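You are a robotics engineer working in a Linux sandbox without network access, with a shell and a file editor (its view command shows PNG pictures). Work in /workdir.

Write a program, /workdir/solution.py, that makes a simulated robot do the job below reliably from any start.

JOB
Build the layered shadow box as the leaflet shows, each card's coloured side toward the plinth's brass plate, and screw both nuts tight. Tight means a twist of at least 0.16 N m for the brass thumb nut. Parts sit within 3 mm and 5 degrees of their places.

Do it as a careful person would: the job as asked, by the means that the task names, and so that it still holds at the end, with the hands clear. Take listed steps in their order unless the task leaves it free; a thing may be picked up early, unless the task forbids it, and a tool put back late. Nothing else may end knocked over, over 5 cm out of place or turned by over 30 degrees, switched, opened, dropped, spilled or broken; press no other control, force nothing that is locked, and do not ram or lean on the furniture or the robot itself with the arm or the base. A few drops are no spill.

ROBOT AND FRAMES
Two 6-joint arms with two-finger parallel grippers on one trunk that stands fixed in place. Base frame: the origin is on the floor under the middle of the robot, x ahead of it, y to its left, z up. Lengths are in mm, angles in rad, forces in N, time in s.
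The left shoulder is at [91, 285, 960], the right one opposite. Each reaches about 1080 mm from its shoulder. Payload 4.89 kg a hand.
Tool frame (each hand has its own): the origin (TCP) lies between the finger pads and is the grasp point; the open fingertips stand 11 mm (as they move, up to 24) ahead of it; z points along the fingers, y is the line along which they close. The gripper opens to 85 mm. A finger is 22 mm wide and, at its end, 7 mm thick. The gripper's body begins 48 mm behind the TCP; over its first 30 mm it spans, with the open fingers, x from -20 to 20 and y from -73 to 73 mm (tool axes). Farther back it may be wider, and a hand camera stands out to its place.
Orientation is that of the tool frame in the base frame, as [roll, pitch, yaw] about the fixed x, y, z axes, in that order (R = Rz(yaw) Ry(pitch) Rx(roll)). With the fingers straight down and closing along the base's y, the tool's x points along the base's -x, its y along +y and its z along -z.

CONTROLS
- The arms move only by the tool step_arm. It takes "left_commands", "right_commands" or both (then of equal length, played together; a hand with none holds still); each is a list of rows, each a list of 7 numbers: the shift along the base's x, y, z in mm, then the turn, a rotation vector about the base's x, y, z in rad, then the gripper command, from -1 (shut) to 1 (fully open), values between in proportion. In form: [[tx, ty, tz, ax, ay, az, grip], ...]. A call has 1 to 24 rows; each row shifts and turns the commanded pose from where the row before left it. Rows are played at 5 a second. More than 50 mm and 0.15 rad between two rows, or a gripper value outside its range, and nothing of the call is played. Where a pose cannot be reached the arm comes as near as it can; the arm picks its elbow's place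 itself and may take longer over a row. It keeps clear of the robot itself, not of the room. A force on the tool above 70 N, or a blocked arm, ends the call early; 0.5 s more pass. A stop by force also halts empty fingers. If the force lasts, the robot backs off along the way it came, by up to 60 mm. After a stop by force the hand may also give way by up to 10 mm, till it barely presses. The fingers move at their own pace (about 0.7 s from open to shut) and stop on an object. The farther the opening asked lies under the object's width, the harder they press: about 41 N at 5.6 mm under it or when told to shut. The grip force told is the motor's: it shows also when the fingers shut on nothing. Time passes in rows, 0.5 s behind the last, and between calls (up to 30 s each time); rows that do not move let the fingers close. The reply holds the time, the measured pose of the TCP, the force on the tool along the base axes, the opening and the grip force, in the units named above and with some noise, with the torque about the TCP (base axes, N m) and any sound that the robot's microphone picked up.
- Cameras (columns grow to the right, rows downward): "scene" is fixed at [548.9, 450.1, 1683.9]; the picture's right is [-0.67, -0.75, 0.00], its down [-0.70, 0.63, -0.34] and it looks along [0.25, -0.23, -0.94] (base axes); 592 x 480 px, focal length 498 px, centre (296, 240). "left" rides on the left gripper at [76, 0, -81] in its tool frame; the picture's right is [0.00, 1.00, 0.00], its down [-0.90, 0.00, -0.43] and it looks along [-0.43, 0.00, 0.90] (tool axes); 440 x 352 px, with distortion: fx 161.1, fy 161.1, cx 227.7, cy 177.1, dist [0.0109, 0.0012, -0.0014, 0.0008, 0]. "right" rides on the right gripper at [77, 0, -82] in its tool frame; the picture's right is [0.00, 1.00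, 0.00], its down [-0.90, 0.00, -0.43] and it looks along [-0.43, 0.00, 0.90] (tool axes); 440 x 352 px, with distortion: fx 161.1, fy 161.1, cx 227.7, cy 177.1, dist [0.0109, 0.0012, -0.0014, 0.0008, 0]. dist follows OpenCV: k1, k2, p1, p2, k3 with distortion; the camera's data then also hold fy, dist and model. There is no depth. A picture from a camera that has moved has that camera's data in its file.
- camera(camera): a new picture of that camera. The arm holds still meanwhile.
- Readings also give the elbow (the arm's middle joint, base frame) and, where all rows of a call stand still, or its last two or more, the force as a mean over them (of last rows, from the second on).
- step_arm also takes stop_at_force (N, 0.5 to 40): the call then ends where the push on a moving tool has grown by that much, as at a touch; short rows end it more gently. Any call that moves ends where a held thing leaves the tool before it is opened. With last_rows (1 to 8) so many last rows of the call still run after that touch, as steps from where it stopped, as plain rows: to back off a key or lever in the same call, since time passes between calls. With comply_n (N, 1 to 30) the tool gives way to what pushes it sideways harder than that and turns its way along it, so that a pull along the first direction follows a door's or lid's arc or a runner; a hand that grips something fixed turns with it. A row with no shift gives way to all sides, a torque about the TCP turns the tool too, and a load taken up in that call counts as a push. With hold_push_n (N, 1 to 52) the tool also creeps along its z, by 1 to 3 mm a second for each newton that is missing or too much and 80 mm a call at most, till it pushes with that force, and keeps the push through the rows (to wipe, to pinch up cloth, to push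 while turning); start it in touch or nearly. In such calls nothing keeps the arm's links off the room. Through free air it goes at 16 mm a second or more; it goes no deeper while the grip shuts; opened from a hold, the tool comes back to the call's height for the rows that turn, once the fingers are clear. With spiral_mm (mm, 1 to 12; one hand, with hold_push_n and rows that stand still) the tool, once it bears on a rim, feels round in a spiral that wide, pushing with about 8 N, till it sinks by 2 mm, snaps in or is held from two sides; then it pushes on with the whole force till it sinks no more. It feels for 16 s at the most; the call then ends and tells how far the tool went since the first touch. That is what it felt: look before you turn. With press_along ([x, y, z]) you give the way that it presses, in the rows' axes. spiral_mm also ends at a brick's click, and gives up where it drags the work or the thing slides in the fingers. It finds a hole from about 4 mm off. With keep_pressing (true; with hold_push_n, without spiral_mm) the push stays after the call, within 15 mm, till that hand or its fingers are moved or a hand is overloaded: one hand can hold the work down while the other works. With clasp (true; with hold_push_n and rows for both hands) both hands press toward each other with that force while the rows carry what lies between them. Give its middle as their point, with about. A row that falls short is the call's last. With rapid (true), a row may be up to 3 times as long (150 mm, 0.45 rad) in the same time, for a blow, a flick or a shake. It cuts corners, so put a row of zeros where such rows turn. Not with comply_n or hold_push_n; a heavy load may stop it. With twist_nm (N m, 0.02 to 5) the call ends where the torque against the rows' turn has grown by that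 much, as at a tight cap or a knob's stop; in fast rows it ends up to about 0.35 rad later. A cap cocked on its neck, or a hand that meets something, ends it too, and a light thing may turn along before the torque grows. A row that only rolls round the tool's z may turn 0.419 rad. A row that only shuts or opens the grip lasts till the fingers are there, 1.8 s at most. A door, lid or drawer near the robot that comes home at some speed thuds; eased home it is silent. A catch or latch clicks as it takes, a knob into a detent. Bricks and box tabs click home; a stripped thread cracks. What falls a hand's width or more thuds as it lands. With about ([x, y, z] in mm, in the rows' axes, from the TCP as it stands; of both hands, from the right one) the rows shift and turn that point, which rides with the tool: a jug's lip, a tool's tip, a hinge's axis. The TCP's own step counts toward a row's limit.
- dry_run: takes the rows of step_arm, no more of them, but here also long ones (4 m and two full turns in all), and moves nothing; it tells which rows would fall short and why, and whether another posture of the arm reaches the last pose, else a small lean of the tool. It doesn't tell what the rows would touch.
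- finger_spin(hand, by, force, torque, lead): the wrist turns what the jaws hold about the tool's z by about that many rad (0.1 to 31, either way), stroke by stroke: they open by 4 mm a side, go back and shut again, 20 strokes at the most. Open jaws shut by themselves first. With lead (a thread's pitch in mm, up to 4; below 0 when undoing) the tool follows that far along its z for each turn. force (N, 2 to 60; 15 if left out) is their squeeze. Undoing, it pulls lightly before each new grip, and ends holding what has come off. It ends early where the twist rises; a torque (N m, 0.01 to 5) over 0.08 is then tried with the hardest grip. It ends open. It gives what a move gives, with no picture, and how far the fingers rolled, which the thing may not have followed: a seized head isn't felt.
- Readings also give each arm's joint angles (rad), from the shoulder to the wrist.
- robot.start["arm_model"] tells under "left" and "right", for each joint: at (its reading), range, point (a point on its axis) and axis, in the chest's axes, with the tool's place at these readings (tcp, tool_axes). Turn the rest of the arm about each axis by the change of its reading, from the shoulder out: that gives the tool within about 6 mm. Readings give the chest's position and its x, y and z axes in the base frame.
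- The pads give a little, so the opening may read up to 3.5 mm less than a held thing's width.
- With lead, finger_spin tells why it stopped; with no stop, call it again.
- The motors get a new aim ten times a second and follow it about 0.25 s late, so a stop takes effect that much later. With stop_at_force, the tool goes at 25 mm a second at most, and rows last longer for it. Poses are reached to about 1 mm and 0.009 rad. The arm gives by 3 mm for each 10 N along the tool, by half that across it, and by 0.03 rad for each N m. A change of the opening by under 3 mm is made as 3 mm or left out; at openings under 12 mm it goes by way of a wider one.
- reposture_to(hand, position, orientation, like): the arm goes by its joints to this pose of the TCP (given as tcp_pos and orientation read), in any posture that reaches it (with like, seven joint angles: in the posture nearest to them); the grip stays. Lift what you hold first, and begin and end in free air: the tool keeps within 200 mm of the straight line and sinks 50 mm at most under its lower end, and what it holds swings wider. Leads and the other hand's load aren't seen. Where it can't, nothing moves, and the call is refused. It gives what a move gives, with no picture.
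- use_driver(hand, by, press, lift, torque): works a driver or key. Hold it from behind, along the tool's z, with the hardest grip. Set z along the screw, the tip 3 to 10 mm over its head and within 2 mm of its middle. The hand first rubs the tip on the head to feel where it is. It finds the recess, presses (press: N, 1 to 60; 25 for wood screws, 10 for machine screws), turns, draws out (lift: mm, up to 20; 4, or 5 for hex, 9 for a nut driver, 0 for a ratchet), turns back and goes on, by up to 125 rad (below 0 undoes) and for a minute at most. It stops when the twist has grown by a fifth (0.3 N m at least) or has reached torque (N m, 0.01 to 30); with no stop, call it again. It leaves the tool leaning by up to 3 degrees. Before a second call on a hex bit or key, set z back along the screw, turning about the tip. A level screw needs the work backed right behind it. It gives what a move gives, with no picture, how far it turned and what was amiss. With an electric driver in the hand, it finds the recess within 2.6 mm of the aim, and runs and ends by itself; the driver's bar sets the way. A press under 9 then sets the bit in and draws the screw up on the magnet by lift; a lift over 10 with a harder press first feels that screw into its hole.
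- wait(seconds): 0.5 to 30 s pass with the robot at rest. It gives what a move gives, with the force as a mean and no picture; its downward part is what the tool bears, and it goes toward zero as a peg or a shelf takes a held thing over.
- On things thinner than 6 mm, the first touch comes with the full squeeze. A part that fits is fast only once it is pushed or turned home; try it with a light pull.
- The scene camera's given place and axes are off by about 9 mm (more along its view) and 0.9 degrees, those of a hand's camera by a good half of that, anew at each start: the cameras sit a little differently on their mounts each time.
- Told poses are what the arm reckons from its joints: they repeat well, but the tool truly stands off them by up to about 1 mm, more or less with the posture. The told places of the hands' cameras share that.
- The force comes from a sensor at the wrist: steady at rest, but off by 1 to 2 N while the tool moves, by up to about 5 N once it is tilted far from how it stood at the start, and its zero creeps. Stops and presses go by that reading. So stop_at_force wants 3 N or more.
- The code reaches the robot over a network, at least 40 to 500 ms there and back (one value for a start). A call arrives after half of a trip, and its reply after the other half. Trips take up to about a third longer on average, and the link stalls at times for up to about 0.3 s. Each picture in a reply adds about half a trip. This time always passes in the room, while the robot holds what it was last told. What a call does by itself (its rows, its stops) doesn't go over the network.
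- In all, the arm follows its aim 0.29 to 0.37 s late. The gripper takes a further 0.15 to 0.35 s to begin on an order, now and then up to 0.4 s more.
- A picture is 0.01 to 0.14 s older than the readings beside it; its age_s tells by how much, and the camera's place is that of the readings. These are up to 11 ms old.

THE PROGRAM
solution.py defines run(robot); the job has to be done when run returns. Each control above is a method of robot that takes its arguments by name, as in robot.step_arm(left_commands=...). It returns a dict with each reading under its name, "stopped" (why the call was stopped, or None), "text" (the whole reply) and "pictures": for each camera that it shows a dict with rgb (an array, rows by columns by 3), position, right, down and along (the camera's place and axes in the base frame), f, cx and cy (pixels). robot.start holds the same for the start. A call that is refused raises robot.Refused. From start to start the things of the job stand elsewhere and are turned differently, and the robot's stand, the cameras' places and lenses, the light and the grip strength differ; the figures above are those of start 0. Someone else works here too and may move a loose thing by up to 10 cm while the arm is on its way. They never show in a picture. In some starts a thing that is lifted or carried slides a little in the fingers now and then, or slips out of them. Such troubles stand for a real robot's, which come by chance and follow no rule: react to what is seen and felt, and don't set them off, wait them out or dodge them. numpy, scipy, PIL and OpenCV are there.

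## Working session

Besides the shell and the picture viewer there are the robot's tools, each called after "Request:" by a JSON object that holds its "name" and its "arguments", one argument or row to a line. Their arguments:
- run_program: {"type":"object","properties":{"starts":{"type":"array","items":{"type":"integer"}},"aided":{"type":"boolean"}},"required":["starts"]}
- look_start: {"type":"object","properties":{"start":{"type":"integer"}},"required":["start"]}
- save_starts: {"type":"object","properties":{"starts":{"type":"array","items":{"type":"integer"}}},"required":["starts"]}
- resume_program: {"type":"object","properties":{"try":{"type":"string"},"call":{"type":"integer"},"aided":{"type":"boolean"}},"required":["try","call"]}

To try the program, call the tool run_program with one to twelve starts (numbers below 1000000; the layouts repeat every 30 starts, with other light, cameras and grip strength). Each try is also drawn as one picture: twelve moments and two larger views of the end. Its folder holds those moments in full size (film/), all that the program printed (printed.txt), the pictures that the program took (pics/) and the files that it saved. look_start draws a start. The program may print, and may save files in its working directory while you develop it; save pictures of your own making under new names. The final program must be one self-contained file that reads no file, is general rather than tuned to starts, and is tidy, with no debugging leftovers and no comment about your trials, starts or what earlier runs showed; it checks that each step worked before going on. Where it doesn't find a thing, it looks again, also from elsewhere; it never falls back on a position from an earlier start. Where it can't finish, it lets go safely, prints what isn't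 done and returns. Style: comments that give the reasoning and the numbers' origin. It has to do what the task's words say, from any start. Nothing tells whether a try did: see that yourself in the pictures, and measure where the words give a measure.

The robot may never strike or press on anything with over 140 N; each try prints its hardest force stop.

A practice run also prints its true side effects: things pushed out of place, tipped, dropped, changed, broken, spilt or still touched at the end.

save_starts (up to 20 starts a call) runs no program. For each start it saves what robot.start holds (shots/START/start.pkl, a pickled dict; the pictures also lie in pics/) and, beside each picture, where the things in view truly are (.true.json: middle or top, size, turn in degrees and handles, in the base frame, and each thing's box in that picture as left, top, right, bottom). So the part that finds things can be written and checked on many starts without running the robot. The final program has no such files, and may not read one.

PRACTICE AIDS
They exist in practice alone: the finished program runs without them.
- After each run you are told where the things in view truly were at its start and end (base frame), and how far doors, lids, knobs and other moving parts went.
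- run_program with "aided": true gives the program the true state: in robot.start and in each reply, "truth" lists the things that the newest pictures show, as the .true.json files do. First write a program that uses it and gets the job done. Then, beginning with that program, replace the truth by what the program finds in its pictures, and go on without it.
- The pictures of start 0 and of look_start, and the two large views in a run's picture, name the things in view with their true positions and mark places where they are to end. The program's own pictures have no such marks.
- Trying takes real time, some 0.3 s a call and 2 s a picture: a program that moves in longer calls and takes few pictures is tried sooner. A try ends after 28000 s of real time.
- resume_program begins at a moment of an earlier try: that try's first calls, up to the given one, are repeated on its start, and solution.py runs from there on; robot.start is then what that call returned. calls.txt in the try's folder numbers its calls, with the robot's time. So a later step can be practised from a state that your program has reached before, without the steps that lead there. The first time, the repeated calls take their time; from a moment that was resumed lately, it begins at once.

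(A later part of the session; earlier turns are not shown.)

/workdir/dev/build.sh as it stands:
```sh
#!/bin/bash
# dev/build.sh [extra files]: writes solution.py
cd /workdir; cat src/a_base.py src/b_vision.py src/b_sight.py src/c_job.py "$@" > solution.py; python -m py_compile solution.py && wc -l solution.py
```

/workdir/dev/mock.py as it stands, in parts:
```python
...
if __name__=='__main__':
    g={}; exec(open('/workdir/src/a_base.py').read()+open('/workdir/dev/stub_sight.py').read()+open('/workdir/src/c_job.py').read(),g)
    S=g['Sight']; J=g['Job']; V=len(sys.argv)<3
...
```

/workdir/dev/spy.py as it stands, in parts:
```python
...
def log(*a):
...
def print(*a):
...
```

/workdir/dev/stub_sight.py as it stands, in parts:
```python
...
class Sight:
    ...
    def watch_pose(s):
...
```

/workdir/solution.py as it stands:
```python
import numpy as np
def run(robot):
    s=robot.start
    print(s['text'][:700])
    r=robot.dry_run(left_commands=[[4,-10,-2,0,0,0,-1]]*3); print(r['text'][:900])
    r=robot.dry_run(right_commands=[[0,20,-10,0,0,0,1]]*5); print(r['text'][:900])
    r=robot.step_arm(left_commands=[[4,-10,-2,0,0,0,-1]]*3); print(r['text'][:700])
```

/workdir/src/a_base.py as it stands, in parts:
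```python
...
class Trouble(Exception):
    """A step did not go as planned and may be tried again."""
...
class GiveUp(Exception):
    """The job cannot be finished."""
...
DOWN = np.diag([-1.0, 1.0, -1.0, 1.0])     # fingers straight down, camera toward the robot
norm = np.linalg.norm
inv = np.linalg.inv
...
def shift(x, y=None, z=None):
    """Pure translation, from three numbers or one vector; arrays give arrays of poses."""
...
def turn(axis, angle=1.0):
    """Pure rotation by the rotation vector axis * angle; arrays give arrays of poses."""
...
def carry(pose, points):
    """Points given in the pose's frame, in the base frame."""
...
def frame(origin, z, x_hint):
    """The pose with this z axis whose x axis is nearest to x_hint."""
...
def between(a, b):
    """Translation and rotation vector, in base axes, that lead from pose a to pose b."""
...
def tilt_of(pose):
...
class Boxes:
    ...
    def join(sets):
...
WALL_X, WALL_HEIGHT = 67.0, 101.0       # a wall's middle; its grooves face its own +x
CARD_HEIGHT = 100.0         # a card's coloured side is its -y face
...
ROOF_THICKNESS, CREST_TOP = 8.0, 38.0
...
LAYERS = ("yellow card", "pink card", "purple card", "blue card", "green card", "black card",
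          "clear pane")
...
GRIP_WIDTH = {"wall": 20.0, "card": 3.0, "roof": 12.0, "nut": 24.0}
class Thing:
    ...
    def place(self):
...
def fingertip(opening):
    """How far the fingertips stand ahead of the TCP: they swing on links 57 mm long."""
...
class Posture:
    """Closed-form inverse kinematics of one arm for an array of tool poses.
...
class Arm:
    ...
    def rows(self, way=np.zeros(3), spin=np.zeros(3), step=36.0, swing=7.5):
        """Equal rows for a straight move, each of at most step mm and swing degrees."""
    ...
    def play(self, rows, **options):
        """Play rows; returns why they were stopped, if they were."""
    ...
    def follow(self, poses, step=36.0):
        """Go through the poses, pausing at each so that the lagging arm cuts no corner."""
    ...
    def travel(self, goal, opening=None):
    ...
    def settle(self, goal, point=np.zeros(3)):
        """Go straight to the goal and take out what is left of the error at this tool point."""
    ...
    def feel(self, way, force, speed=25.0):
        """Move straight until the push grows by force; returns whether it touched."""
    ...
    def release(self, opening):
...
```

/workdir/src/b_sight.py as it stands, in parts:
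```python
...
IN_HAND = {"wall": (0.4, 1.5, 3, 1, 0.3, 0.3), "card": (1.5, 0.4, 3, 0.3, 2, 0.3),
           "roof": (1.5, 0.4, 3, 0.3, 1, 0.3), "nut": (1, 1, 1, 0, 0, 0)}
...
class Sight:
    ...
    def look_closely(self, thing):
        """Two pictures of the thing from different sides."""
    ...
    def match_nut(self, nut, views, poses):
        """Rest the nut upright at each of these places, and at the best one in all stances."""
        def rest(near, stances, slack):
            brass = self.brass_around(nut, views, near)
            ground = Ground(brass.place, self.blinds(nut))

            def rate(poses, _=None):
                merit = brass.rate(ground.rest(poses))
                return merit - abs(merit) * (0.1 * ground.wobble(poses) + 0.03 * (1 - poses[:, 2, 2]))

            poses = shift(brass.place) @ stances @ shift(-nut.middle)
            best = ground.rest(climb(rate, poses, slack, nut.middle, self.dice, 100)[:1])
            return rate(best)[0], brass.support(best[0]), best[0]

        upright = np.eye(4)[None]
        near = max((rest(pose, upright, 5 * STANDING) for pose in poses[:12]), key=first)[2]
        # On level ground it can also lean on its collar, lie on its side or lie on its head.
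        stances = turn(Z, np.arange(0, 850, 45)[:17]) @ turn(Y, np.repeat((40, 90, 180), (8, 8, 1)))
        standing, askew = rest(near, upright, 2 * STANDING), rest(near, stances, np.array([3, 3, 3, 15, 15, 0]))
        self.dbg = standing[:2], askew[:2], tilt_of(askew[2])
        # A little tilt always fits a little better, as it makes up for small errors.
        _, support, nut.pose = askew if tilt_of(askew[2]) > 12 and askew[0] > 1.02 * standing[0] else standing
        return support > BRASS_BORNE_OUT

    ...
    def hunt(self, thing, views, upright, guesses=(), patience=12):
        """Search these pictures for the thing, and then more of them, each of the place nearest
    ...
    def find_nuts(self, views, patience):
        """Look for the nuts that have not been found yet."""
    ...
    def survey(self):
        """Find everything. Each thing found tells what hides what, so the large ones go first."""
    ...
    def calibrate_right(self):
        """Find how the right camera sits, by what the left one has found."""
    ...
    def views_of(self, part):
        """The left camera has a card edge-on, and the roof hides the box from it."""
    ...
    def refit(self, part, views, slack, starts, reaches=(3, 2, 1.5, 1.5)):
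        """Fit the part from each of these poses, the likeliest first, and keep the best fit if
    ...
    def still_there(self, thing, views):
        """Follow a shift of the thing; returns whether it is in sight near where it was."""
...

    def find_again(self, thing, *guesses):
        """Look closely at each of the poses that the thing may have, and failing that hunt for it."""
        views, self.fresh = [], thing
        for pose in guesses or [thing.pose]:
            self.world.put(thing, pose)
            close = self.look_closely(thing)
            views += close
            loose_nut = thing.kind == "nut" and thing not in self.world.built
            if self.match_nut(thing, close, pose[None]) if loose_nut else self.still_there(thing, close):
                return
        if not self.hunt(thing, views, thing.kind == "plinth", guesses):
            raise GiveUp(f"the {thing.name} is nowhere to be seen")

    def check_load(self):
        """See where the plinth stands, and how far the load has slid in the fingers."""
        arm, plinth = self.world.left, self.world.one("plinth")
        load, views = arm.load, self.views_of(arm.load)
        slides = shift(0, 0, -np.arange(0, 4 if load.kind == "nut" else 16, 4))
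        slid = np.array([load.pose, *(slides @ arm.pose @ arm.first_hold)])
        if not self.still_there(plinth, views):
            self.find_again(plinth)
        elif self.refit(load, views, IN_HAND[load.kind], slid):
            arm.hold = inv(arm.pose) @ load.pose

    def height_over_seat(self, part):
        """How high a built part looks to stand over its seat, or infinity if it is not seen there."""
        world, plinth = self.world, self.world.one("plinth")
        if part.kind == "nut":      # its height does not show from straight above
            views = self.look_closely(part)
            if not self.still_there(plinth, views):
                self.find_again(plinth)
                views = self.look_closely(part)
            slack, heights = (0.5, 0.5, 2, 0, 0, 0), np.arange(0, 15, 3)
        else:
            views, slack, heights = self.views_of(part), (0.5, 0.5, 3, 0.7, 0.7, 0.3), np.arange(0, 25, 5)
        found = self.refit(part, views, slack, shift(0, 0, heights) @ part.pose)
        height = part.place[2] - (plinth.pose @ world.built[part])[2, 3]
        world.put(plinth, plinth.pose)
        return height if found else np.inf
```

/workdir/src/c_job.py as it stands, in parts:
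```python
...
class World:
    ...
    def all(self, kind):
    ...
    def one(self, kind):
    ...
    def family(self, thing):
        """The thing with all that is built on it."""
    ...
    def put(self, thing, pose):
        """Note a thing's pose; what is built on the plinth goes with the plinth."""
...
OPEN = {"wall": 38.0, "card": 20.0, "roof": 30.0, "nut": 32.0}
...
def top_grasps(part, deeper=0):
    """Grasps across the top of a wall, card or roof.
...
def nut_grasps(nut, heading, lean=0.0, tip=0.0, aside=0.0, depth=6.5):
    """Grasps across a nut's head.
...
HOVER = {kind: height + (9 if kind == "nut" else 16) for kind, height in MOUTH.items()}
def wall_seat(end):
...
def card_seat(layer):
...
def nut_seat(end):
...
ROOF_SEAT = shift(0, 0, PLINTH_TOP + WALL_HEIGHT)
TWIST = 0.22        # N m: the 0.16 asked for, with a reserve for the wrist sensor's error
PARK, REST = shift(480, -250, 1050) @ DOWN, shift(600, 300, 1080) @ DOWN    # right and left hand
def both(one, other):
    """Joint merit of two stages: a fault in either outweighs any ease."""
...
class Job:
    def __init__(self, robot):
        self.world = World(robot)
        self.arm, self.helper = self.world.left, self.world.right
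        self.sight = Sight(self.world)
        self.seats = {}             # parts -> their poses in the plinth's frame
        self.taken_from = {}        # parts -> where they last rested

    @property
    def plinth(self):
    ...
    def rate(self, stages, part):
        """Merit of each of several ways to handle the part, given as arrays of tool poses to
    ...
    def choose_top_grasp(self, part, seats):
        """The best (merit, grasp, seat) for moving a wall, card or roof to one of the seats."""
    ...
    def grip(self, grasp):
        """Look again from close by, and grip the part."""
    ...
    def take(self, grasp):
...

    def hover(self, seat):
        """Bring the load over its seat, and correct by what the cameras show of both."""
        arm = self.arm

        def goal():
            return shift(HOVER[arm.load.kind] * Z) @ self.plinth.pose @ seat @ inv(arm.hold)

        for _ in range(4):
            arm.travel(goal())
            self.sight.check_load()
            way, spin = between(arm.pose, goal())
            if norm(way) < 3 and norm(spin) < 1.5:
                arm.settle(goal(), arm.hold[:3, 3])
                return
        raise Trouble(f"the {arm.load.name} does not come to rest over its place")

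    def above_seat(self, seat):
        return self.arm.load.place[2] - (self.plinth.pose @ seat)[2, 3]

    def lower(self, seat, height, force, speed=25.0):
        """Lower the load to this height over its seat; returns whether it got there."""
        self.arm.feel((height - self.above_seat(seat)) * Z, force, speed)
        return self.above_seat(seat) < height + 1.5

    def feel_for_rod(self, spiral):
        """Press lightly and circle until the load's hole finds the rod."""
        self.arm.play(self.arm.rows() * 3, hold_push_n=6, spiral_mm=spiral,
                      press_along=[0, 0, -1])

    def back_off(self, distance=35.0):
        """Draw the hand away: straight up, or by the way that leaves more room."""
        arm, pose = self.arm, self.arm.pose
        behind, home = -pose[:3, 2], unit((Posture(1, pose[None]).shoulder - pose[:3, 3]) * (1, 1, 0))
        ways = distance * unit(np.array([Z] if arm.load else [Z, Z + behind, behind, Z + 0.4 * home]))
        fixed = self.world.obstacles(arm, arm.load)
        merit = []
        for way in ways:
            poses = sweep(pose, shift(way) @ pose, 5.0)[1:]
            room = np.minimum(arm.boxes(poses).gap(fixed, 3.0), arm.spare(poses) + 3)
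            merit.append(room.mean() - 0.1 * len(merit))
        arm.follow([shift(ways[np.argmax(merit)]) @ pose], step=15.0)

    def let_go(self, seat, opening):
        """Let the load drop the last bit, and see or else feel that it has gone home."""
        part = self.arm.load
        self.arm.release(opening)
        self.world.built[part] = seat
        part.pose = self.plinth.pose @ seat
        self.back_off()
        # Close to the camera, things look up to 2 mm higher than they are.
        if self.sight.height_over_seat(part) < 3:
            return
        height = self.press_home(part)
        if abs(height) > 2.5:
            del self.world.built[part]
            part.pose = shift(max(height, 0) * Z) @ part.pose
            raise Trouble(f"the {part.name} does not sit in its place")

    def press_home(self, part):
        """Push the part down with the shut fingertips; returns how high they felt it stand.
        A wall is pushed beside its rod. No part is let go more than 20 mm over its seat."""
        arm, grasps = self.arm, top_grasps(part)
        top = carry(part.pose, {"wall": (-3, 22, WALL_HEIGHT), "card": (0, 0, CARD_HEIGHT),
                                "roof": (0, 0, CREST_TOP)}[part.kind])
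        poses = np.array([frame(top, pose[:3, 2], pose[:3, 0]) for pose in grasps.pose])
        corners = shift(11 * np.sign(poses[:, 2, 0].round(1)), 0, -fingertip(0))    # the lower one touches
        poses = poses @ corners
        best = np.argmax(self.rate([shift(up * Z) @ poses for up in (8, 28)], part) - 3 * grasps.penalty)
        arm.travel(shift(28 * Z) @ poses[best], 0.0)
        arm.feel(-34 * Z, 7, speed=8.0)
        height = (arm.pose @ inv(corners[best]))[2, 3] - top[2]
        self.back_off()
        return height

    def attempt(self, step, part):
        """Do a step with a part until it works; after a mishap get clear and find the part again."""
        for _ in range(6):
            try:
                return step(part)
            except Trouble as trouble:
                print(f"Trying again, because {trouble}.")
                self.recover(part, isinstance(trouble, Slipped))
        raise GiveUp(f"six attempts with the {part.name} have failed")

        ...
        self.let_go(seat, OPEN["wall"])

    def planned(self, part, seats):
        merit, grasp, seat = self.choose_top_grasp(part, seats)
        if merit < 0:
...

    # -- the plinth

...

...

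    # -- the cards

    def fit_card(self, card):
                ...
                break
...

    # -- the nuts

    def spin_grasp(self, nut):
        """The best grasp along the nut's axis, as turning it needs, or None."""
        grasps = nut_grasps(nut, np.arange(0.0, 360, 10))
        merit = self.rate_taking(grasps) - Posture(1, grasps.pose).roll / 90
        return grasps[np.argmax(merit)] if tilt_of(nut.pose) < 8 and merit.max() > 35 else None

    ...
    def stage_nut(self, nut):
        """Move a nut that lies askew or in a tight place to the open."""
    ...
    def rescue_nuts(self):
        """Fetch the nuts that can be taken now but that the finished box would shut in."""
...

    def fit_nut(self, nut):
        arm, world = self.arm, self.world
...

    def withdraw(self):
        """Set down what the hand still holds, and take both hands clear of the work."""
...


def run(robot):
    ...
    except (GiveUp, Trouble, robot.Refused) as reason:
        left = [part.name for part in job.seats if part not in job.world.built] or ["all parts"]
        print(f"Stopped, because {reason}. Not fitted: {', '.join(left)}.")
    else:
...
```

```bash
cd /workdir && cp -r src /tmp/src_0720 && python - <<'EOF'
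import re
p='src/c_job.py'; s=open(p).read()

def sub(old,new,cnt=1):
    global s
    assert s.count(old)>=1, old
    s=s.replace(old,new,cnt)

a=s.index("    def hover(self, seat):"); b=s.index("    def back_off(self")
s=s[:a]+'''    def hover(self, seat):
        """Bring the load over its seat, and correct by what the cameras show of both."""
        arm = self.arm

        def goal():
            return shift(HOVER[arm.load.kind] * Z) @ self.plinth.pose @ seat @ inv(arm.hold)

        for look in range(4):
            arm.travel(goal())
            if not self.sight.check_load() and look == 0:
                self.sight.find_again(self.plinth)
                continue
            way, spin = between(arm.pose, goal())
            if norm(way * (1, 1, 0.25)) < 3 and norm(spin) < 1.5:
                arm.settle(goal(), arm.hold[:3, 3])
                return
        raise Trouble(f"the {arm.load.name} does not come to rest over its place")

    def off_seat(self, part, seat):
        """The way from the seat to the part."""
        return part.place - (self.plinth.pose @ seat)[:3, 3]

    def thread(self, seat, height, enough, force, speed):
        """Lower the load down its rod to this height over its seat. If it stops short of
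        `enough`, press lightly and circle until its hole finds the rod."""
        arm, load = self.arm, self.arm.load
        for _ in range(4):
            arm.feel((height - self.off_seat(load, seat)[2]) * Z, force, speed)
            if self.off_seat(load, seat)[2] < enough:
                # The circling may have dragged the plinth along.
                self.world.put(self.plinth, shift(self.off_seat(load, seat) * (1, 1, 0)) @ self.plinth.pose)
                return
            arm.play(arm.rows() * 3, hold_push_n=6, spiral_mm=4 if load.kind == "wall" else 3,
                     press_along=[0, 0, -1])
        raise Trouble(f"the {load.name} does not go onto its rod")

'''+s[b:]

a=s.index("    def let_go(self, seat, opening):"); b=s.index("    def press_home(self")
s=s[:a]+'''    def check_seat(self, part, height):
        """The part looks to stand this high over its seat. In doubt, push it home and feel."""
        # Close to the camera, things look up to 2 mm higher than they are.
        if height > 2:
            height = self.press_home(part)
        if abs(height) > 2.5:
            del self.world.built[part]
            part.pose = shift(max(height, 0) * Z) @ part.pose
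            raise Trouble(f"the {part.name} does not sit in its place")

'''+s[b:]

a=s.index("    def attempt(self, step, part):"); b=s.index("    # -- the plinth")
s=s[:a]+'''    # -- mishaps

    def attempt(self, step, part):
        """Do a step with a part until it works; after a mishap get clear and find the part again."""
        guesses = []
        for _ in range(8):
            try:
                if guesses:
                    self.recover(part, guesses)
                    guesses = []
                return step(part)
            except Trouble as trouble:
                print(f"Trying again, because {trouble}.")
                guesses = self.landings(part) if isinstance(trouble, Slipped) else guesses or [part.pose]
        raise GiveUp(f"eight attempts with the {part.name} have failed")

    def landings(self, part):
        """Where a part may be that has just slipped: back where it was, in its seat, or below."""
        seats = [self.plinth.pose @ self.seats[part]] if part in self.seats else []
        near = [pose for pose in [self.taken_from[part], *seats] if norm((pose[:3, 3] - part.place)[:2]) < 15]
        return near or [shift((self.world.one("board").place[2] - part.place[2]) * Z) @ part.pose]

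    def at_seat(self, part):
        return part in self.seats and norm(self.off_seat(part, self.seats[part]) * (1, 1, 0.2)) < 4

    def recover(self, part, guesses):
        arm, world = self.arm, self.world
        if arm.load:
            self.back_off(15.0)
            return
        arm.grip(max(arm.opening, OPEN[part.kind] if part.kind != "card" else 14.0))
        self.back_off()
        if part in world.built:
            self.sight.find_again(self.plinth)
            return
        part.pose = guesses[-1]
        if self.at_seat(part) and part.kind != "nut":
            height = self.sight.height_over_seat(part, self.seats[part])
            if np.isfinite(height):
                with contextlib.suppress(Trouble):
                    return self.check_seat(part, np.inf)
            world.built.pop(part, None)
        self.helper.travel(PARK)
        self.sight.find_again(part, *guesses)

    # -- walls, cards and roof

    def fit(self, part):
        """Take a wall, a card or the roof to its seat."""
        arm = self.arm
        if part in self.world.built:        # it has slipped right into its seat
            return
        if arm.load is None:
            seats = [self.seats[part]] + [self.seats[part] @ turn(Z, 180)] * (part.kind == "roof")
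            merit, grasp, self.seats[part] = self.choose_top_grasp(part, seats)
            if merit < 0:
                raise GiveUp(f"the {part.name} cannot be reached")
            self.take(grasp)
        seat = self.seats[part]
        self.hover(seat)
        if part.kind == "wall":
            # One that stops lower than 20 mm has slid in the fingers or stands on its dowels,
            # and drops home when it is let go.
            self.thread(seat, 1.0, 20.0, 8, 25.0)
        elif part.kind == "roof":
            # Slowly, and not quite down: landing flat on both walls gives a hard knock.
            self.thread(seat, 3.0, 13.0, 5, 6.0)
        else:
            self.lower_card(seat)
        arm.release(OPEN[part.kind] if part.kind != "card" else 14.0)
        part.pose = self.plinth.pose @ seat
        self.back_off()
        self.check_seat(part, self.sight.height_over_seat(part, seat))

    def lower_card(self, seat):
        """The fingers do not fit between two cards, so they stop 3 mm over the walls' tops and
        the card slides the last bit down its grooves."""
        arm, over = self.arm, self.arm.pose
        tips = carry(over, [(x, 0, fingertip(0)) for x in (-11, 11)])
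        room = tips[:, 2].min() - (self.plinth.pose @ ROOF_SEAT)[2, 3] - 3
        arm.feel(-room * Z, 6)
        if over[2, 3] - arm.pose[2, 3] < room - 1.5:
            arm.follow([over], step=10.0)
            raise Trouble(f"the {arm.load.name} does not go into its grooves")

'''+s[b:]

a=s.index("    # -- the cards\n"); b=s.index("    # -- the nuts")
s=s[:a]+s[b:]

a=s.index("    def fit_nut(self, nut):"); b=s.index("    def withdraw(self):")
s=s[:a]+'''    def put_on_rod(self, nut):
        arm = self.arm
        if arm.load is None:
            for _ in range(4):
                grasp = self.spin_grasp(nut)
                if grasp:
                    break
                self.stage_nut(nut)
            else:
                raise Trouble("the nut does not come to stand upright")
            self.take(grasp)
        # The nut is round, so the tool may come to the rod with any roll.
        seat = inv(self.plinth.pose) @ shift((self.plinth.pose @ self.seats[nut])[:3, 3])
        self.seats[nut] = seat @ inv(frame(np.zeros(3), Z, (inv(arm.hold) @ inv(DOWN))[:3, 0]))
        self.hover(self.seats[nut])
        self.thread(self.seats[nut], 3.5, NUT_BITE + 2.5, 3, 6.0)
        self.turns = 0.0

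    def fit_nut(self, nut):
        arm = self.arm
        if arm.load is None and self.at_seat(nut):      # an earlier attempt has left it on its rod
            nut.pose = shift(max(NUT_BITE - self.turns, 0) * Z) @ self.plinth.pose @ self.seats[nut]
            self.grip(nut_grasps(nut, 0.0))
        else:
            self.put_on_rod(nut)
        arm.load = None
        stopped, turns = self.spin(1, force=15, torque=TWIST)
        self.turns += turns
        arm.asked = OPEN["nut"]
        if "torque asked for" not in stopped or arm.opening < GRIP_WIDTH["nut"]:
            raise Trouble("the nut has not come tight")
        if self.turns < NUT_BITE - 1.5:
            self.spin(-1, force=30)
            arm.grip(0.0)
            arm.load = nut
            raise Trouble("the nut jammed before it was down")
        self.world.built[nut], nut.pose = self.seats[nut], self.plinth.pose @ self.seats[nut]
        self.back_off()

    # -- all of it

    def build(self):
        world, sight = self.world, self.sight
        self.helper.travel(PARK)
        sight.survey()
        shoulder = Posture(1, DOWN[None]).shoulder
        ends = sorted((1, -1), key=lambda e: norm((self.plinth.pose @ wall_seat(e))[:3, 3] - shoulder))
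        walls = sorted(world.all("wall"), key=lambda wall: wall.place[0])
        cards = sorted(world.all("card"), key=lambda card: LAYERS.index(card.name))
        self.seats = {**{wall: wall_seat(end) for wall, end in zip(walls, ends)},
                      **{card: card_seat(layer) for layer, card in enumerate(cards)},
                      world.one("roof"): ROOF_SEAT}
        self.rescue_nuts()
        self.attempt(self.fit, walls[0])
        self.attempt(self.drag_plinth, walls[0])
        self.attempt(self.fit, walls[1])
        sight.calibrate_right()
        for card in cards:
            self.attempt(self.fit, card)
        self.helper.travel(PARK)
        sight.find_nuts([], 12)
        self.rescue_nuts()
        self.attempt(self.fit, world.one("roof"))
        self.helper.travel(PARK)
        sight.find_nuts([], 12)
        for nut, end in zip(world.all("nut"), ends):
            self.seats[nut] = nut_seat(end)
            self.attempt(self.fit_nut, nut)
        if len(world.all("nut")) < 2:
            raise GiveUp("a nut is nowhere to be seen")

'''+s[b:]
sub('''        left = [part.name for part in job.seats if part not in job.world.built] or ["all parts"]
        print(f"Stopped, because {reason}. Not fitted: {', '.join(left)}.")''',
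'''        left = collections.Counter(("wall", "wall", *LAYERS, "roof", "nut", "nut"))
        left.subtract(part.name for part in job.world.built)
        print(f"Stopped, because {reason}. Not fitted: {', '.join(left.elements())}.")''')
sub('''        self.taken_from = {}        # parts -> where they last rested
''','''        self.taken_from = {}        # parts -> where they last rested
        self.turns = 0.0            # made by the nut that was last put on a rod
''')
sub('''TWIST = 0.22 ''','''NUT_BITE = 6.0      # how high over the roof a nut takes the thread, whose pitch is 1 mm
TWIST = 0.22 ''')
open(p,'w').write(s)

p='src/b_sight.py'; s=open(p).read()
sub('''        self.dbg = standing[:2], askew[:2], tilt_of(askew[2])
''','')
a=s.index("    def find_again(self, thing, *guesses):")
s=s[:a]+'''    def find_again(self, thing, *guesses):
        """Look closely at each of the poses that the thing may have, and failing that hunt for it."""
        views, self.fresh = [], thing
        for pose in guesses or [thing.pose]:
            self.world.put(thing, pose)
            close = self.look_closely(thing)
            views += close
            if self.match_nut(thing, close, pose[None]) if thing.kind == "nut" else self.still_there(thing, close):
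                return
        if len(self.world.family(thing)) > 1:
            # The box cannot have gone far, and the fingers will feel if it is not where it was.
            self.hunt(thing, views, True, [thing.pose], patience=2)
        elif not self.hunt(thing, views, thing.kind == "plinth", guesses):
            raise GiveUp(f"the {thing.name} is nowhere to be seen")

    def check_load(self):
        """See how far the load has slid in the fingers, and where the plinth stands; returns
        whether the plinth is in sight."""
        arm = self.world.left
        load, views = arm.load, self.views_of(arm.load)
        slides = shift(0, 0, -np.arange(0, 4 if load.kind == "nut" else 16, 4))
        slid = np.array([load.pose, *(slides @ arm.pose @ arm.first_hold)])
        in_sight = self.still_there(self.world.one("plinth"), views)
        if self.refit(load, views, IN_HAND[load.kind], slid):
            arm.hold = inv(arm.pose) @ load.pose
        return in_sight

    def height_over_seat(self, part, seat):
        """Note the part as built; returns how high it looks to stand over its seat, or infinity
        if it is not seen there."""
        world, plinth = self.world, self.world.one("plinth")
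        world.built[part], part.pose = seat, plinth.pose @ seat
        starts = shift(0, 0, np.arange(0, 25, 5)) @ part.pose
        found = self.refit(part, self.views_of(part), (0.5, 0.5, 3, 0.7, 0.7, 0.3), starts)
        height = part.place[2] - (plinth.pose @ seat)[2, 3]
        world.put(plinth, plinth.pose)
        return height if found else np.inf
'''
open(p,'w').write(s)
EOF
cat dev/spy.py dev/mock.py dev/stub_sight.py dev/mockall.sh dev/smoke.py
```

```text
# ---- development only: logging and picture saving
import pickle, time
_print = print
def log(*a):
    with open('log.txt', 'a') as f: _print(*a, file=f)
def print(*a):
    log('PRINT', *a); _print(*a)
np.set_printoptions(precision=1, suppress=True, linewidth=200)
_NAMES = {'yellow':'yellow card','pink':'pink card','purple':'purple card','blue':'blue card','green':'green card','black':'black card','pane':'clear pane'}
def _tname(t):
    for k in ('plinth','wall','roof','nut'):
        if k in t['name']: return k
    for k in _NAMES:
        if k in t['name']: return _NAMES[k]
_truth = []
def _vs(th):
    h = {'plinth':141,'wall':101,'card':100,'roof':38,'nut':15}.get(th.kind, 0); mid = carry(th.pose, (0, 0, h / 2))
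    s = f"{th.name} {mid} yaw {yaw_of(th.pose):.1f} tilt {tilt_of(th.pose):.1f}"
    c = [t for t in _truth if _tname(t) == th.name]
    if c:
        t = min(c, key=lambda t: norm(t['centre'] - mid)); s += f" | err {mid - t['centre']} yaw {t['yaw']} tilt {t['tilt']}"
    return s
_look = Sight.look
_count = [0]
def look(self, hand='left'):
    import inspect
    _S[0] = self
    w = self.world; rb = w.robot; tag = [f.function for f in inspect.stack()[1:7] if f.function not in ('look_from', 'look_at', 'wrapped', '<listcomp>', '<lambda>')][0]
    class R:
        def camera(s, camera):
            s.r = rb.camera(camera=camera); return s.r
    w.robot = R()
    try: v = _look(self, hand); r = w.robot.r
    finally: w.robot = rb
    d = dict(r); d['state'] = {k: x for k, x in w.readings.items() if k not in ('pictures', 'text', 'truth')}
    d['things'] = [(t.name, t.kind, t.pose.copy()) for t in w.things]; d['load'] = w.things.index(w.left.load) if w.left.load else None; d['hold'] = w.left.hold
    d['built'] = {w.things.index(t): s for t, s in w.built.items()}; d['cameras'] = {k: (c.pose, c.white) for k, c in self.cameras.items()}
    pickle.dump(d, open(f'{_count[0]:03d}_{tag}_{hand}.pkl', 'wb')); v.number = _count[0]; _count[0] += 1
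    _truth[:] = r.get('truth', [])
    return v
Sight.look = look
def _wrap(cls, name, before=False):
    f = getattr(cls, name, None)
    if f is None: return
    def wrapped(self, *a, **k):
        w = self.world; t0 = time.time(); out = 'raised'
        th = next((x for x in a if isinstance(x, Thing)), None) or next((x.part for x in a if isinstance(x, Grasps)), None) or w.left.load
        try:
            out = f(self, *a, **k); return out
        finally:
            o = round(out, 1) if isinstance(out, float) else (out[0][-22:], round(out[1], 1)) if isinstance(out, tuple) else out if isinstance(out, (bool, np.bool_, str)) else ''
            log(f"t={w.readings['t']:.0f} #{_count[0]-1} {name} {o} {_vs(th) if th else ''} sup {getattr(self,'last',0):.2f} {np.round(np.hstack(self.__dict__.pop('dbg')),2).tolist() if 'dbg' in self.__dict__ else ''} ({time.time()-t0:.0f}s)")
    setattr(cls, name, wrapped)
_support = Sight.support
_bs = Brass.support
def bs(self, pose):
    _S[0].last = _bs(self, pose); return _S[0].last
Brass.support = bs
_S = [None]
def support(self, things, views):
    s = _support(self, things, views); self.last = max(s, getattr(self, 'last', 0)) if _in_refit[0] else s; return s
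_in_refit = [False]
_refit = Sight.refit
def refit(self, *a, **k):
    self.last = 0; _in_refit[0] = True
    try: return _refit(self, *a, **k)
    finally: _in_refit[0] = False
Sight.refit = refit
Sight.support = support
for _n in ('match', 'calibrate', 'confirm', 'check_load', 'height_over_seat', 'find_again', 'calibrate_right'): _wrap(Sight, _n)
for _n in ('feel_for_rod', 'stage_nut', 'press_home', 'spin'): _wrap(Job, _n)
_take = Arm.take
_seen = {}
def take(self, reply):
    if reply.get('stopped') and 'torque asked' not in reply['stopped']: log(f"   t={reply['t']} stopped: {reply['stopped'][:90]} tcp {np.array(reply[self.hand + '_tcp_pos'])}")
    return _take(self, reply)
Arm.take = take

def _guard(f):
    def run(robot):
        try: f(robot)
        except Exception as e:
            import traceback; log(traceback.format_exc()); _print('CRASH', repr(e)[:100])
    return run
run = _guard(run)
"""kinematic mock robot, for testing the planning offline"""
import sys,pickle,json,glob,time,numpy as np
from scipy.spatial.transform import Rotation as Rot
def truth_of(s):
    T={}
    for f in glob.glob(f'/workdir/shots/{s}/pics/*.true.json'):
        for t in json.load(open(f))['things']: T[(t['name'],tuple(t['centre']))]=t
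    return list(T.values())
class Mock:
    class Refused(Exception): pass
    def __init__(s,n,g):
        s.start=pickle.load(open(f'/workdir/shots/{n}/start.pkl','rb')); s.start['truth']=truth_of(n); s.st={k:v for k,v in s.start.items() if k!='pictures'}; s.g=g; s.calls=0; s.width=None
    def step_arm(s,left_commands=None,right_commands=None,**k):
        s.calls+=1; st=dict(s.st)
        for h,rows in(('left',left_commands),('right',right_commands)):
            if not rows: continue
            assert len(rows)<=24
            p=np.array(st[h+'_tcp_pos'],float); R=Rot.from_euler('xyz',st[h+'_orientation'])
            for r in rows:
                assert np.linalg.norm(r[:3])<=50 and np.linalg.norm(r[3:6])<=.15 and -1<=r[6]<=1
                p+=r[:3]; R=Rot.from_rotvec(r[3:6])*R
            st[h+'_tcp_pos']=list(p); st[h+'_orientation']=list(R.as_euler('xyz')); w=42.5*(rows[-1][6]+1)
            if h=='left':
                if w>0: s.held=None
                elif st['left_opening']>0 and s.width: s.held=s.width; s.width=None
                w=max(w,getattr(s,'held',None) or 0)
            st[h+'_opening']=w; st['t']=round(st['t']+len(rows)*.2+.9,1)
        s.st=st; return st
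    def finger_spin(s,**k):
        st=dict(s.st); st['stopped']='the twist at the wrist rose to the torque asked for'; st['fingers rolled']=36; s.st['left_opening']=st['left_opening']=35; s.st['t']+=140; return st
if __name__=='__main__':
    g={}; exec(open('/workdir/src/a_base.py').read()+open('/workdir/dev/stub_sight.py').read()+open('/workdir/src/c_job.py').read(),g)
    S=g['Sight']; J=g['Job']; V=len(sys.argv)<3
    S.shot=lambda s,*a:{'truth':s.w.robot.start['truth']}
    def confirm(s,p): s.w.robot.width=g['GRIP_WIDTH'][p.kind]; return True
    S.confirm=confirm; S.check_load=lambda s:s.w.left.load.kind=='roof' and s.w.right.travel(s.watch_pose()); S.height_over_seat=lambda s,p:0
    S.find_again=lambda s,p,*a:print('   at',p.name,p.place,round(g['tilt_of'](p.pose)),len(s.w.built),end='')
    S.calibrate_right=lambda s:s.w.right.travel(s.watch_pose())
    _grip=J.grip
    def grip(s,gr):
        _grip(s,gr); a=s.arm
        if V: print(f"  t={s.world.readings['t']} {a.load.name} tcp {a.pose[:3,3]} z {a.pose[:3,2]*10} x {a.pose[:3,0]} spare {a.spare(a.pose[None])}")
    J.grip=grip; g['print']=lambda *a:None if '##' in a[0] else print(' |',a[0].replace('The shadow box is built and both nuts are tight.','OK'),end='')
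    for n in sys.argv[1:]:
        t=time.time(); m=Mock(int(n),g); print('== start',n,end=''); g['run'](m); print(' | sim',m.st['t'],'calls',m.calls,'cpu',round(time.time()-t,1))

import pickle
_print=print
def print(*a):
    with open('log.txt','a') as f: _print(*a,file=f)
    if str(a[0]).startswith('Stopped'): _print(*a)
_take=Arm.take
def take(self,reply):
    load=self.load; t0=self.world.readings['t']; p0=self.pose[:3,3]
    try: return _take(self,reply)
    except Slipped:
        print(f"  ## slip {load.name} call t {t0}..{reply['t']} from {p0} at {self.pose[:3,3]} {reply['stopped']}"); raise
    finally:
        if self.load and self.hand=='left' and 'truth' in reply:
            c=[t for t in reply['truth'] if t_kind(t)[1]==load.name]; h={'wall':101,'card':100,'roof':38,'nut':15}[load.kind]; mid=carry(load.pose,(0,0,h/2))
            if c:
                t=min(c,key=lambda t:norm(t['centre']-mid)); off=self.pose[:3,:3].T@(t['centre']-mid); dt=t['tilt']-tilt_of(load.pose)
                key=np.r_[off,dt]
                if norm(key-getattr(self,'key',0))>2.2: print(f"  ## inhand t {reply['t']} {load.name} off(tool) {off} tilt {t['tilt']} vs {tilt_of(load.pose):.1f} tcp {self.pose[:3,3]}"); self.key=key
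        elif self.hand=='left': self.key=0
Arm.take=take
np.set_printoptions(precision=1,suppress=True,linewidth=200)
NAMES={'yellow':'yellow card','pink':'pink card','purple':'purple card','blue':'blue card','green':'green card','black':'black card','pane':'clear pane'}
def t_kind(t):
    n=t['name']
    for k in ('plinth','wall','roof','nut'):
        if k in n: return k,k
    for k in NAMES:
        if k in n: return 'card',NAMES[k]
    return None,None
def t_pose(t):
    k,_=t_kind(t); h={'plinth':141,'wall':101,'card':100,'roof':38,'nut':15}[k]
    R=turn(Z,t['yaw'])
    c=np.array(t['centre'],float)
    if k=='nut' and t['tilt']>3:
        R=turn(X,-t['tilt']) if t['tilt']>80 and c[1]>515 else turn(Y,-t['tilt'])
    P=shift(c)@R@shift(0,0,-h/2)
    if t['tilt']<=3 and abs(P[2,3]-749)<1.1: P[2,3]=749
    if t['tilt']<=3 and abs(P[2,3]-740)<1.1: P[2,3]=740
    return P
CAMERA=shift(76,0,-81)@frame(np.zeros(3),(-.431,0,.902),Y)
def aim(eye,target,up,above=15):
    """tool pose with the camera at eye and target `above` degrees over the picture's middle"""
    ahead=unit(np.asarray(target,float)-eye)
    return frame(eye,ahead,np.cross(ahead,up))@turn(X,-above)@inv(CAMERA)
class Sight:
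    def __init__(s,world):
        s.w=world; s.n=0; s.seen={}; s.truth=list(world.robot.start.get('truth',[]))
        orig=world.robot.step_arm
    def shot(s,tag,cam='left'):
        r=s.w.robot.camera(camera=cam)
        d=dict(r); d['state']={k:v for k,v in s.w.readings.items() if k not in('pictures','text','truth')}
        d['things']=[(t.name,t.kind,t.pose.copy()) for t in s.w.things]; d['load']=s.w.left.load.name if s.w.left.load else None; d['hold']=s.w.left.hold
        pickle.dump(d,open(f'{s.n:03d}_{tag}_{cam}.pkl','wb')); s.n+=1
        s.truth=r['truth']; s.watch(); return r
    def match(s,th,truth=None):
        c=[t for t in (truth or s.truth) if t_kind(t)[1]==th.name]
        if th.kind in('wall','nut'):
            o=[x for x in s.w.all(th.kind) if x is not th]
            c=[t for t in c if not any(norm(t_pose(t)[:3,3]-x.place)<12 for x in o)]
        return min(c,key=lambda t:norm(t_pose(t)[:3,3]-th.place)) if c else None
    def watch(s):
        for th in s.w.things:
            if th.kind in('plinth','wall','card','roof','nut') and th is not s.w.left.load:
                t=s.match(th)
                if t is None: continue
                key=(tuple(t['centre']),t['tilt'])
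                if norm(t_pose(t)[:3,3]-th.place)>3 and s.seen.get(th)!=key:
                    print(f"  !! t={s.w.readings['t']} {th.name} expected {th.place} is",t['centre'],t['yaw'],t['tilt'])
                s.seen[th]=key
    def note(s,tag):
        a=s.w.left; x=''
        if a.load:
            t=s.match(a.load,s.w.readings.get('truth'))
            if t:
                h={'wall':101,'card':100,'roof':38,'nut':15}[a.load.kind]
                x=f"{a.load.name} off {np.array(t['centre'])-carry(a.load.pose,(0,0,h/2))} yaw {t['yaw']} tilt {t['tilt']}"
        print(f"t={s.w.readings['t']} {tag} tcp {a.pose[:3,3]} op {a.opening} {x}")
    def survey(s):
        w=s.w; a=w.left; T=list(w.robot.start['truth'])
        a.travel(aim(np.array([570,300,1160.]),(800,300,749),-X),0.0); T+=s.shot('over')['truth']
        y=[t for t in T if 'yellow' in t['name']][0]; B=shift(y['centre'][0],y['centre'][1]-182,749)
        w.things=[Thing('board','board',B),Thing('table','table',B@shift(0,0,-9)),Thing('leaflet','leaflet',B@shift(188.5,0,-9)@turn(Y,-60))]
        for x,yy in((-70,182),(0,182),(70,182),(140,182),(5,-182),(72,-182),(140,-182)): w.things.append(Thing('holder','holder',B@shift(x,yy,0)@turn(Z,-90)))
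        s.add(T)
        for t in w.all('wall'): w.things.append(Thing('pin','pin',t.pose@shift(-3,0,0)))
        for i,(e,t,u) in enumerate((((-220,110,270),(20,170,40),-X),((-20,60,300),(30,200,0),Y),((-200,0,230),(60,0,10),-X),((-20,-40,300),(0,-190,0),-Y),((-220,-120,270),(0,-170,40),-X))):
            a.travel(aim(carry(B,e),carry(B,t),u)); s.add(s.shot('survey')['truth'])
    def add(s,T):
        for t in T:
            k,n=t_kind(t)
            if k and not any(x.name==n and (k not in('wall','nut') or norm(x.place-t_pose(t)[:3,3])<12) for x in s.w.things) and len([x for x in s.w.things if x.name==n])<2: s.w.things.append(Thing(n,k,t_pose(t)))
    def confirm(s,part):
        s.shot('confirm_'+part.kind); t=s.match(part)
        return t is not None and norm(t_pose(t)[:3,3]-part.place)<3
    def check_load(s):
        a=s.w.left; s.shot('hover_'+a.load.kind)
        t=s.match(a.load); h={'wall':101,'card':100,'roof':38,'nut':15}[a.load.kind]
        if a.load.kind=='card': s.shot('hover_card','right')
        p=s.match(s.w.one('plinth'))
        if p and norm(t_pose(p)[:3,3]-s.w.one('plinth').place)>2: s.w.put(s.w.one('plinth'),t_pose(p))
        s.note('hover')
        if t:
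            off=np.array(t['centre'])-carry(a.load.pose,(0,0,h/2))
            if norm(off)>1.8:
                off=a.pose[:3,:3].T@off; off[1]=0; a.hold=shift(off)@a.hold; a.load.pose=a.pose@a.hold; print('  !! slid',off,t['tilt'])
    def check_seated(s,part):
        s.shot('seated_'+part.kind); t=s.match(part); print('   seated',part.name,t and (t['centre'],t['yaw'],t['tilt']))
    def find_again(s,part):
        a=s.w.left; B=s.w.one('board').pose
        c=np.clip(carry(inv(B),part.place),(-150,-150,0),(60,120,0))
        a.travel(aim(carry(B,c+(-120,0,290)),part.place,-X)); s.shot('again_'+part.kind); t=s.match(part)
        if t is None: s.shot('again','scene'); t=s.match(part)
        if t is None: raise GiveUp('lost')
        print('   found',part.name,t['centre'],t['yaw'],t['tilt'])
        if t['tilt']>10 and part.kind!='nut': s.shot('fallen','scene'); raise GiveUp('fallen')
        part.pose=t_pose(t)
    def find_nuts(s):
        for n in s.w.all('nut'): s.find_again(n)
    def watch_pose(s):
        p=s.w.one('plinth').place
        return aim(p+(-320,-110,190),p+(0,0,130),Z,20)
#!/bin/bash
export OMP_NUM_THREADS=1 OPENBLAS_NUM_THREADS=1; cd /tmp
python /workdir/dev/mock.py $(seq 0 14) > /tmp/o0 2>&1 & python /workdir/dev/mock.py $(seq 15 29) > /tmp/o1 2>&1; wait; cat /tmp/o0 /tmp/o1
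"""runs solution.py against the kinematic mock, handing out saved pictures in order (only shows crashes)"""
import sys,os,glob,pickle,tempfile
sys.path.insert(0,'/workdir/dev'); from mock import Mock
files=sorted(glob.glob(sys.argv[1]+'/*.pkl')); files=[os.path.abspath(f) for f in files]; os.chdir(tempfile.mkdtemp())
m=Mock(0,{})
def camera(camera):
    d=pickle.load(open(files.pop(0) if len(files)>1 else files[0],'rb')); d['pictures']={camera:list(d['pictures'].values())[0]}; return d
m.camera=camera
g={}; exec(open('/workdir/solution.py').read(),g); g['run'](m); os.system('cut -c1-220 log.txt | tail -%s'%(sys.argv[2] if len(sys.argv)>2 else 12))
```

```bash
cd /workdir && python - <<'EOF'
p='src/c_job.py'; s=open(p).read()
def sub(old,new,cnt=1):
    global s
    assert s.count(old)>=1, old
    s=s.replace(old,new,cnt)
a=s.index("    def check_seat(self"); b=s.index("    # -- mishaps")
s=s[:a]+'''    def press_home(self, part):
        """Push the part down with the shut fingertips, and feel whether it is in its seat.
        A wall is pushed beside its rod. No part is let go more than 20 mm over its seat."""
        arm, grasps, seat = self.arm, top_grasps(part), self.seats[part]
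        self.world.built[part], part.pose = seat, self.plinth.pose @ seat
        top = carry(part.pose, {"wall": (-3, 22, WALL_HEIGHT), "card": (0, 0, CARD_HEIGHT),
                                "roof": (0, 0, CREST_TOP)}[part.kind])
        poses = np.array([frame(top, pose[:3, 2], pose[:3, 0]) for pose in grasps.pose])
        corners = shift(11 * np.sign(poses[:, 2, 0].round(1)), 0, -fingertip(0))    # the lower one touches
        poses = poses @ corners
        best = np.argmax(self.rate([shift(up * Z) @ poses for up in (8, 28)], part) - 3 * grasps.penalty)
        arm.travel(shift(28 * Z) @ poses[best], 0.0)
        arm.feel(-34 * Z, 7, speed=8.0)
        height = (arm.pose @ inv(corners[best]))[2, 3] - top[2]
        if abs(height) > 2.5:
            del self.world.built[part]
            part.pose = shift(max(height, 0) * Z) @ part.pose
        self.back_off()
        return part in self.world.built

'''+s[b:]
a=s.index("        part.pose = guesses[-1]\n"); b=s.index("    # -- walls, cards and roof")
s=s[:a]+'''        part.pose = guesses[-1]
        if not (self.at_seat(part) and part.kind != "nut"
                and np.isfinite(self.sight.height_over_seat(part, self.seats[part]))):
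            world.built.pop(part, None)
            self.helper.travel(PARK)
            self.sight.find_again(part, *guesses)
        if self.at_seat(part) and part.kind != "nut":
            self.press_home(part)

'''+s[b:]
sub('''        self.check_seat(part, self.sight.height_over_seat(part, seat))
''','''        # Close to the camera, things look up to 2 mm higher than they are.
        if self.sight.height_over_seat(part, seat) > 2 and not self.press_home(part):
            raise Trouble(f"the {part.name} does not sit in its place")
''')
sub('''        part.pose = self.plinth.pose @ seat
        self.back_off()
        # Close''','''        part.pose = self.plinth.pose @ seat
        self.back_off()
        # Close''')
sub('''        if arm.load is None and self.at_seat(nut):      # an earlier attempt has left it on its rod
            nut.pose = shift(max(NUT_BITE - self.turns, 0) * Z) @ self.plinth.pose @ self.seats[nut]
            self.grip(nut_grasps(nut, 0.0))
        else:''','''        if arm.load is None and self.at_seat(nut):      # an earlier attempt has left it on its rod
            nut.pose = shift(max(NUT_BITE - self.turns[nut], 0) * Z) @ self.plinth.pose @ self.seats[nut]
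            self.grip(self.spin_grasp(nut)[1])
        else:''')
sub("self.turns += turns","self.turns[nut] += turns")
sub("if self.turns < NUT_BITE","if self.turns[nut] < NUT_BITE")
sub("        self.turns = 0.0\n\n","        self.turns[nut] = 0.0\n\n")
sub("        self.turns = 0.0            # made by the nut that was last put on a rod\n","        self.turns = collections.Counter()      # nuts -> their turns on the rods\n")
sub('''        """The best grasp along the nut's axis, as turning it needs, or None."""''','''        """The best (merit, grasp) along the nut's axis, as turning it needs."""''')
sub('''        return grasps[np.argmax(merit)] if tilt_of(nut.pose) < 8 and merit.max() > 35 else None''','''        return merit.max(), grasps[np.argmax(merit)]''')
sub('''                grasp = self.spin_grasp(nut)
                if grasp:
''','''                merit, grasp = self.spin_grasp(nut)
                if merit > 35 and tilt_of(nut.pose) < 8:        # 35 leaves about 2 mm of room
''')
open(p,'w').write(s)

p='dev/mock.py'; s=open(p).read()
sub('''S.check_load=lambda s:s.w.left.load.kind=='roof' and s.w.right.travel(s.watch_pose()); S.height_over_seat=lambda s,p:0''',
'''S.check_load=lambda s:(s.w.left.load.kind in('roof','card') and s.w.right.travel(s.watch_pose())) or True; S.height_over_seat=lambda s,p,seat:s.w.built.__setitem__(p,seat) or 0; S.find_nuts=lambda *a:None''')
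open(p,'w').write(s)
p='dev/stub_sight.py'; s=open(p).read()
sub("p+(0,0,130),Z,20)","p+(0,0,130),Z+.8*Y,20)")
open(p,'w').write(s)
p='dev/spy.py'; s=open(p).read()
sub("('feel_for_rod', 'stage_nut', 'press_home', 'spin')","('thread', 'stage_nut', 'press_home', 'spin')")
sub("def take(self, reply):\n","def take(self, reply):\n    if 'first touch' in reply.get('text', ''): log('   spiral', reply['text'][:0], np.array(reply[self.hand + '_tcp_pos']))\n")
open(p,'w').write(s)
EOF
dev/mockall.sh 2>&1 | cut -c1-230
```

```text
== start 0   at nut [670. 255. 749.] 0 10   at nut [670. 255. 749.] 0 11 | OK | sim 652.3 calls 161 cpu 15.7
== start 1   at nut [680. 255. 761.] 90 10   at nut [670. 255. 749.] 0 10   at nut [670. 255. 749.] 0 11 | OK | sim 683.5 calls 171 cpu 26.6
== start 2   at nut [670. 255. 749.] 0 10   at nut [670. 255. 749.] 0 11 | OK | sim 665.9 calls 163 cpu 18.5
== start 3   at nut [670. 255. 749.] 0 10   at nut [670. 255. 749.] 0 11 | OK | sim 653.5 calls 161 cpu 14.6
== start 4   at nut [670. 255. 749.] 0 10   at nut [670. 255. 749.] 0 11 | OK | sim 656.3 calls 161 cpu 14.8
== start 5   at nut [670. 255. 749.] 0 10 | OK | sim 637.0 calls 152 cpu 13.6
== start 6 | Stopped, because a nut lies where the fingers cannot get at it. Not fitted: nut, nut. | sim 297.7 calls 125 cpu 13.9
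== start 7   at nut [670. 255. 749.] 0 10   at nut [670. 255. 749.] 0 11 | OK | sim 658.8 calls 162 cpu 18.3
== start 8   at nut [670. 285. 749.] 0 10   at nut [670. 305. 749.] 0 11 | OK | sim 662.6 calls 162 cpu 19.4
== start 9   at plinth [870. 305. 749.] 0 1   at nut [720. 305. 749.] 0 10   at nut [720. 305. 749.] 0 11 | OK | sim 658.0 calls 166 cpu 20.0
== start 10   at nut [670. 255. 749.] 0 10 | OK | sim 634.8 calls 152 cpu 14.6
== start 11   at nut [670. 255. 749.] 0 10   at nut [670. 255. 749.] 0 11 | OK | sim 649.5 calls 161 cpu 17.3
== start 12 | OK | sim 617.5 calls 143 cpu 12.9
== start 13   at nut [670. 305. 749.] 0 10   at nut [670. 305. 749.] 0 11 | OK | sim 728.6 calls 176 cpu 21.1
== start 14   at nut [670. 255. 749.] 0 10   at nut [670. 255. 749.] 0 11 | OK | sim 659.2 calls 162 cpu 16.5
== start 15   at nut [670. 255. 749.] 0 10   at nut [670. 255. 749.] 0 11 | OK | sim 658.6 calls 162 cpu 16.3
== start 16   at nut [670. 305. 749.] 0 10 | OK | sim 638.0 calls 152 cpu 15.4
== start 17   at nut [688. 239. 749.] 0 10 | OK | sim 649.2 calls 154 cpu 18.0
== start 18   at plinth [860. 255. 749.] 0 1   at nut [680. 255. 761.] 90 10   at nut [670. 255. 749.] 0 10   at nut [670. 255. 749.] 0 11 | OK | sim 701.7 calls 179 cpu 23.7
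== start 19   at nut [670. 355. 749.] 0 11 | OK | sim 625.4 calls 150 cpu 12.4
== start 20   at nut [670. 255. 749.] 0 10   at nut [670. 255. 749.] 0 11 | OK | sim 657.3 calls 161 cpu 16.2
== start 21   at nut [670. 255. 749.] 0 10 | OK | sim 635.4 calls 152 cpu 13.1
== start 22   at nut [670. 255. 749.] 0 10   at nut [670. 255. 749.] 0 11 | OK | sim 665.1 calls 163 cpu 16.8
== start 23   at nut [670. 255. 749.] 0 10   at nut [670. 255. 749.] 0 11 | OK | sim 654.3 calls 161 cpu 13.5
== start 24   at nut [670. 255. 749.] 0 10   at nut [670. 255. 749.] 0 11 | OK | sim 665.5 calls 163 cpu 17.2
== start 25   at nut [650. 395. 749.] 0 0   at nut [670. 255. 749.] 0 10 | OK | sim 660.8 calls 162 cpu 19.0
== start 26   at nut [670. 255. 749.] 0 11 | OK | sim 633.8 calls 152 cpu 15.2
== start 27   at plinth [870. 305. 749.] 0 1   at nut [720. 305. 749.] 0 11 | OK | sim 644.6 calls 158 cpu 17.9
== start 28   at nut [650. 395. 749.] 0 0   at nut [670. 255. 749.] 0 10 | OK | sim 669.8 calls 164 cpu 27.5
== start 29   at nut [670. 255. 749.] 0 10 | OK | sim 635.2 calls 152 cpu 14.5
```

```bash
cd /workdir && dev/build.sh dev/spy.py && python dev/smoke.py runs/013_start61 8 2>&1 | tail -12; cat dev/lg.sh
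```

```text
2177 solution.py
t=114 #40 match False wall [658.5  73.2 799.5] yaw 0.1 tilt 0.0 | err [-195.5 -114.8  -19.5] yaw 90.0 tilt 0 sup 0.25  (8s)
t=116 #41 match False wall [658.5  73.2 799.5] yaw 0.1 tilt 0.0 | err [-195.5 -114.8  -19.5] yaw 90.0 tilt 0 sup 0.25  (8s)
t=118 #42 match True wall [781.5 425.2 815.6] yaw 0.8 tilt 179.2 | err [-73.5 103.2  -3.4] yaw -90.0 tilt 0 sup 0.41  (10s)
t=122 #44 match False wall [781.5 425.2 815.6] yaw 0.8 tilt 179.2 | err [-73.5 103.2  -3.4] yaw -90.0 tilt 0 sup 0.35  (2s)
t=126 #45 match False wall [658.5  73.2 799.5] yaw 0.1 tilt 0.0 | err [-195.5 -114.8  -19.5] yaw 90.0 tilt 0 sup 0.28  (10s)
t=128 #46 match False wall [658.5  73.2 799.5] yaw 0.1 tilt 0.0 | err [-195.5 -114.8  -19.5] yaw 90.0 tilt 0 sup 0.24  (11s)
t=128 #46 find_again raised wall [658.5  73.2 799.5] yaw 0.1 tilt 0.0 | err [-195.5 -114.8  -19.5] yaw 90.0 tilt 0 sup 0.24  (152s)
PRINT Stopped, because the wall is nowhere to be seen. Not fitted: wall, wall, yellow card, pink card, purple card, blue card, green card, black card, clear pane, roof, nut, nut.
Trying again, because the wall is not where it was.
Stopped, because the wall is nowhere to be seen. Not fitted: wall, wall, yellow card, pink card, purple card, blue card, green card, black card, clear pane, roof, nut, nut.
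#!/bin/bash
# dev/lg.sh RUN 'sed range' [width]
grep -v "has_rival False" runs/$1/log.txt | sed -E 's/ +/ /g; s/stopped: stopped in row/stop/; s/\(left hand\): the force on the tool changed by as much as was asked; the c/force/; s/ \([0-9]+s\)$//; s/height_over_seat/seat/' | cut -c1-${3:-150} | sed -n "$2"
```

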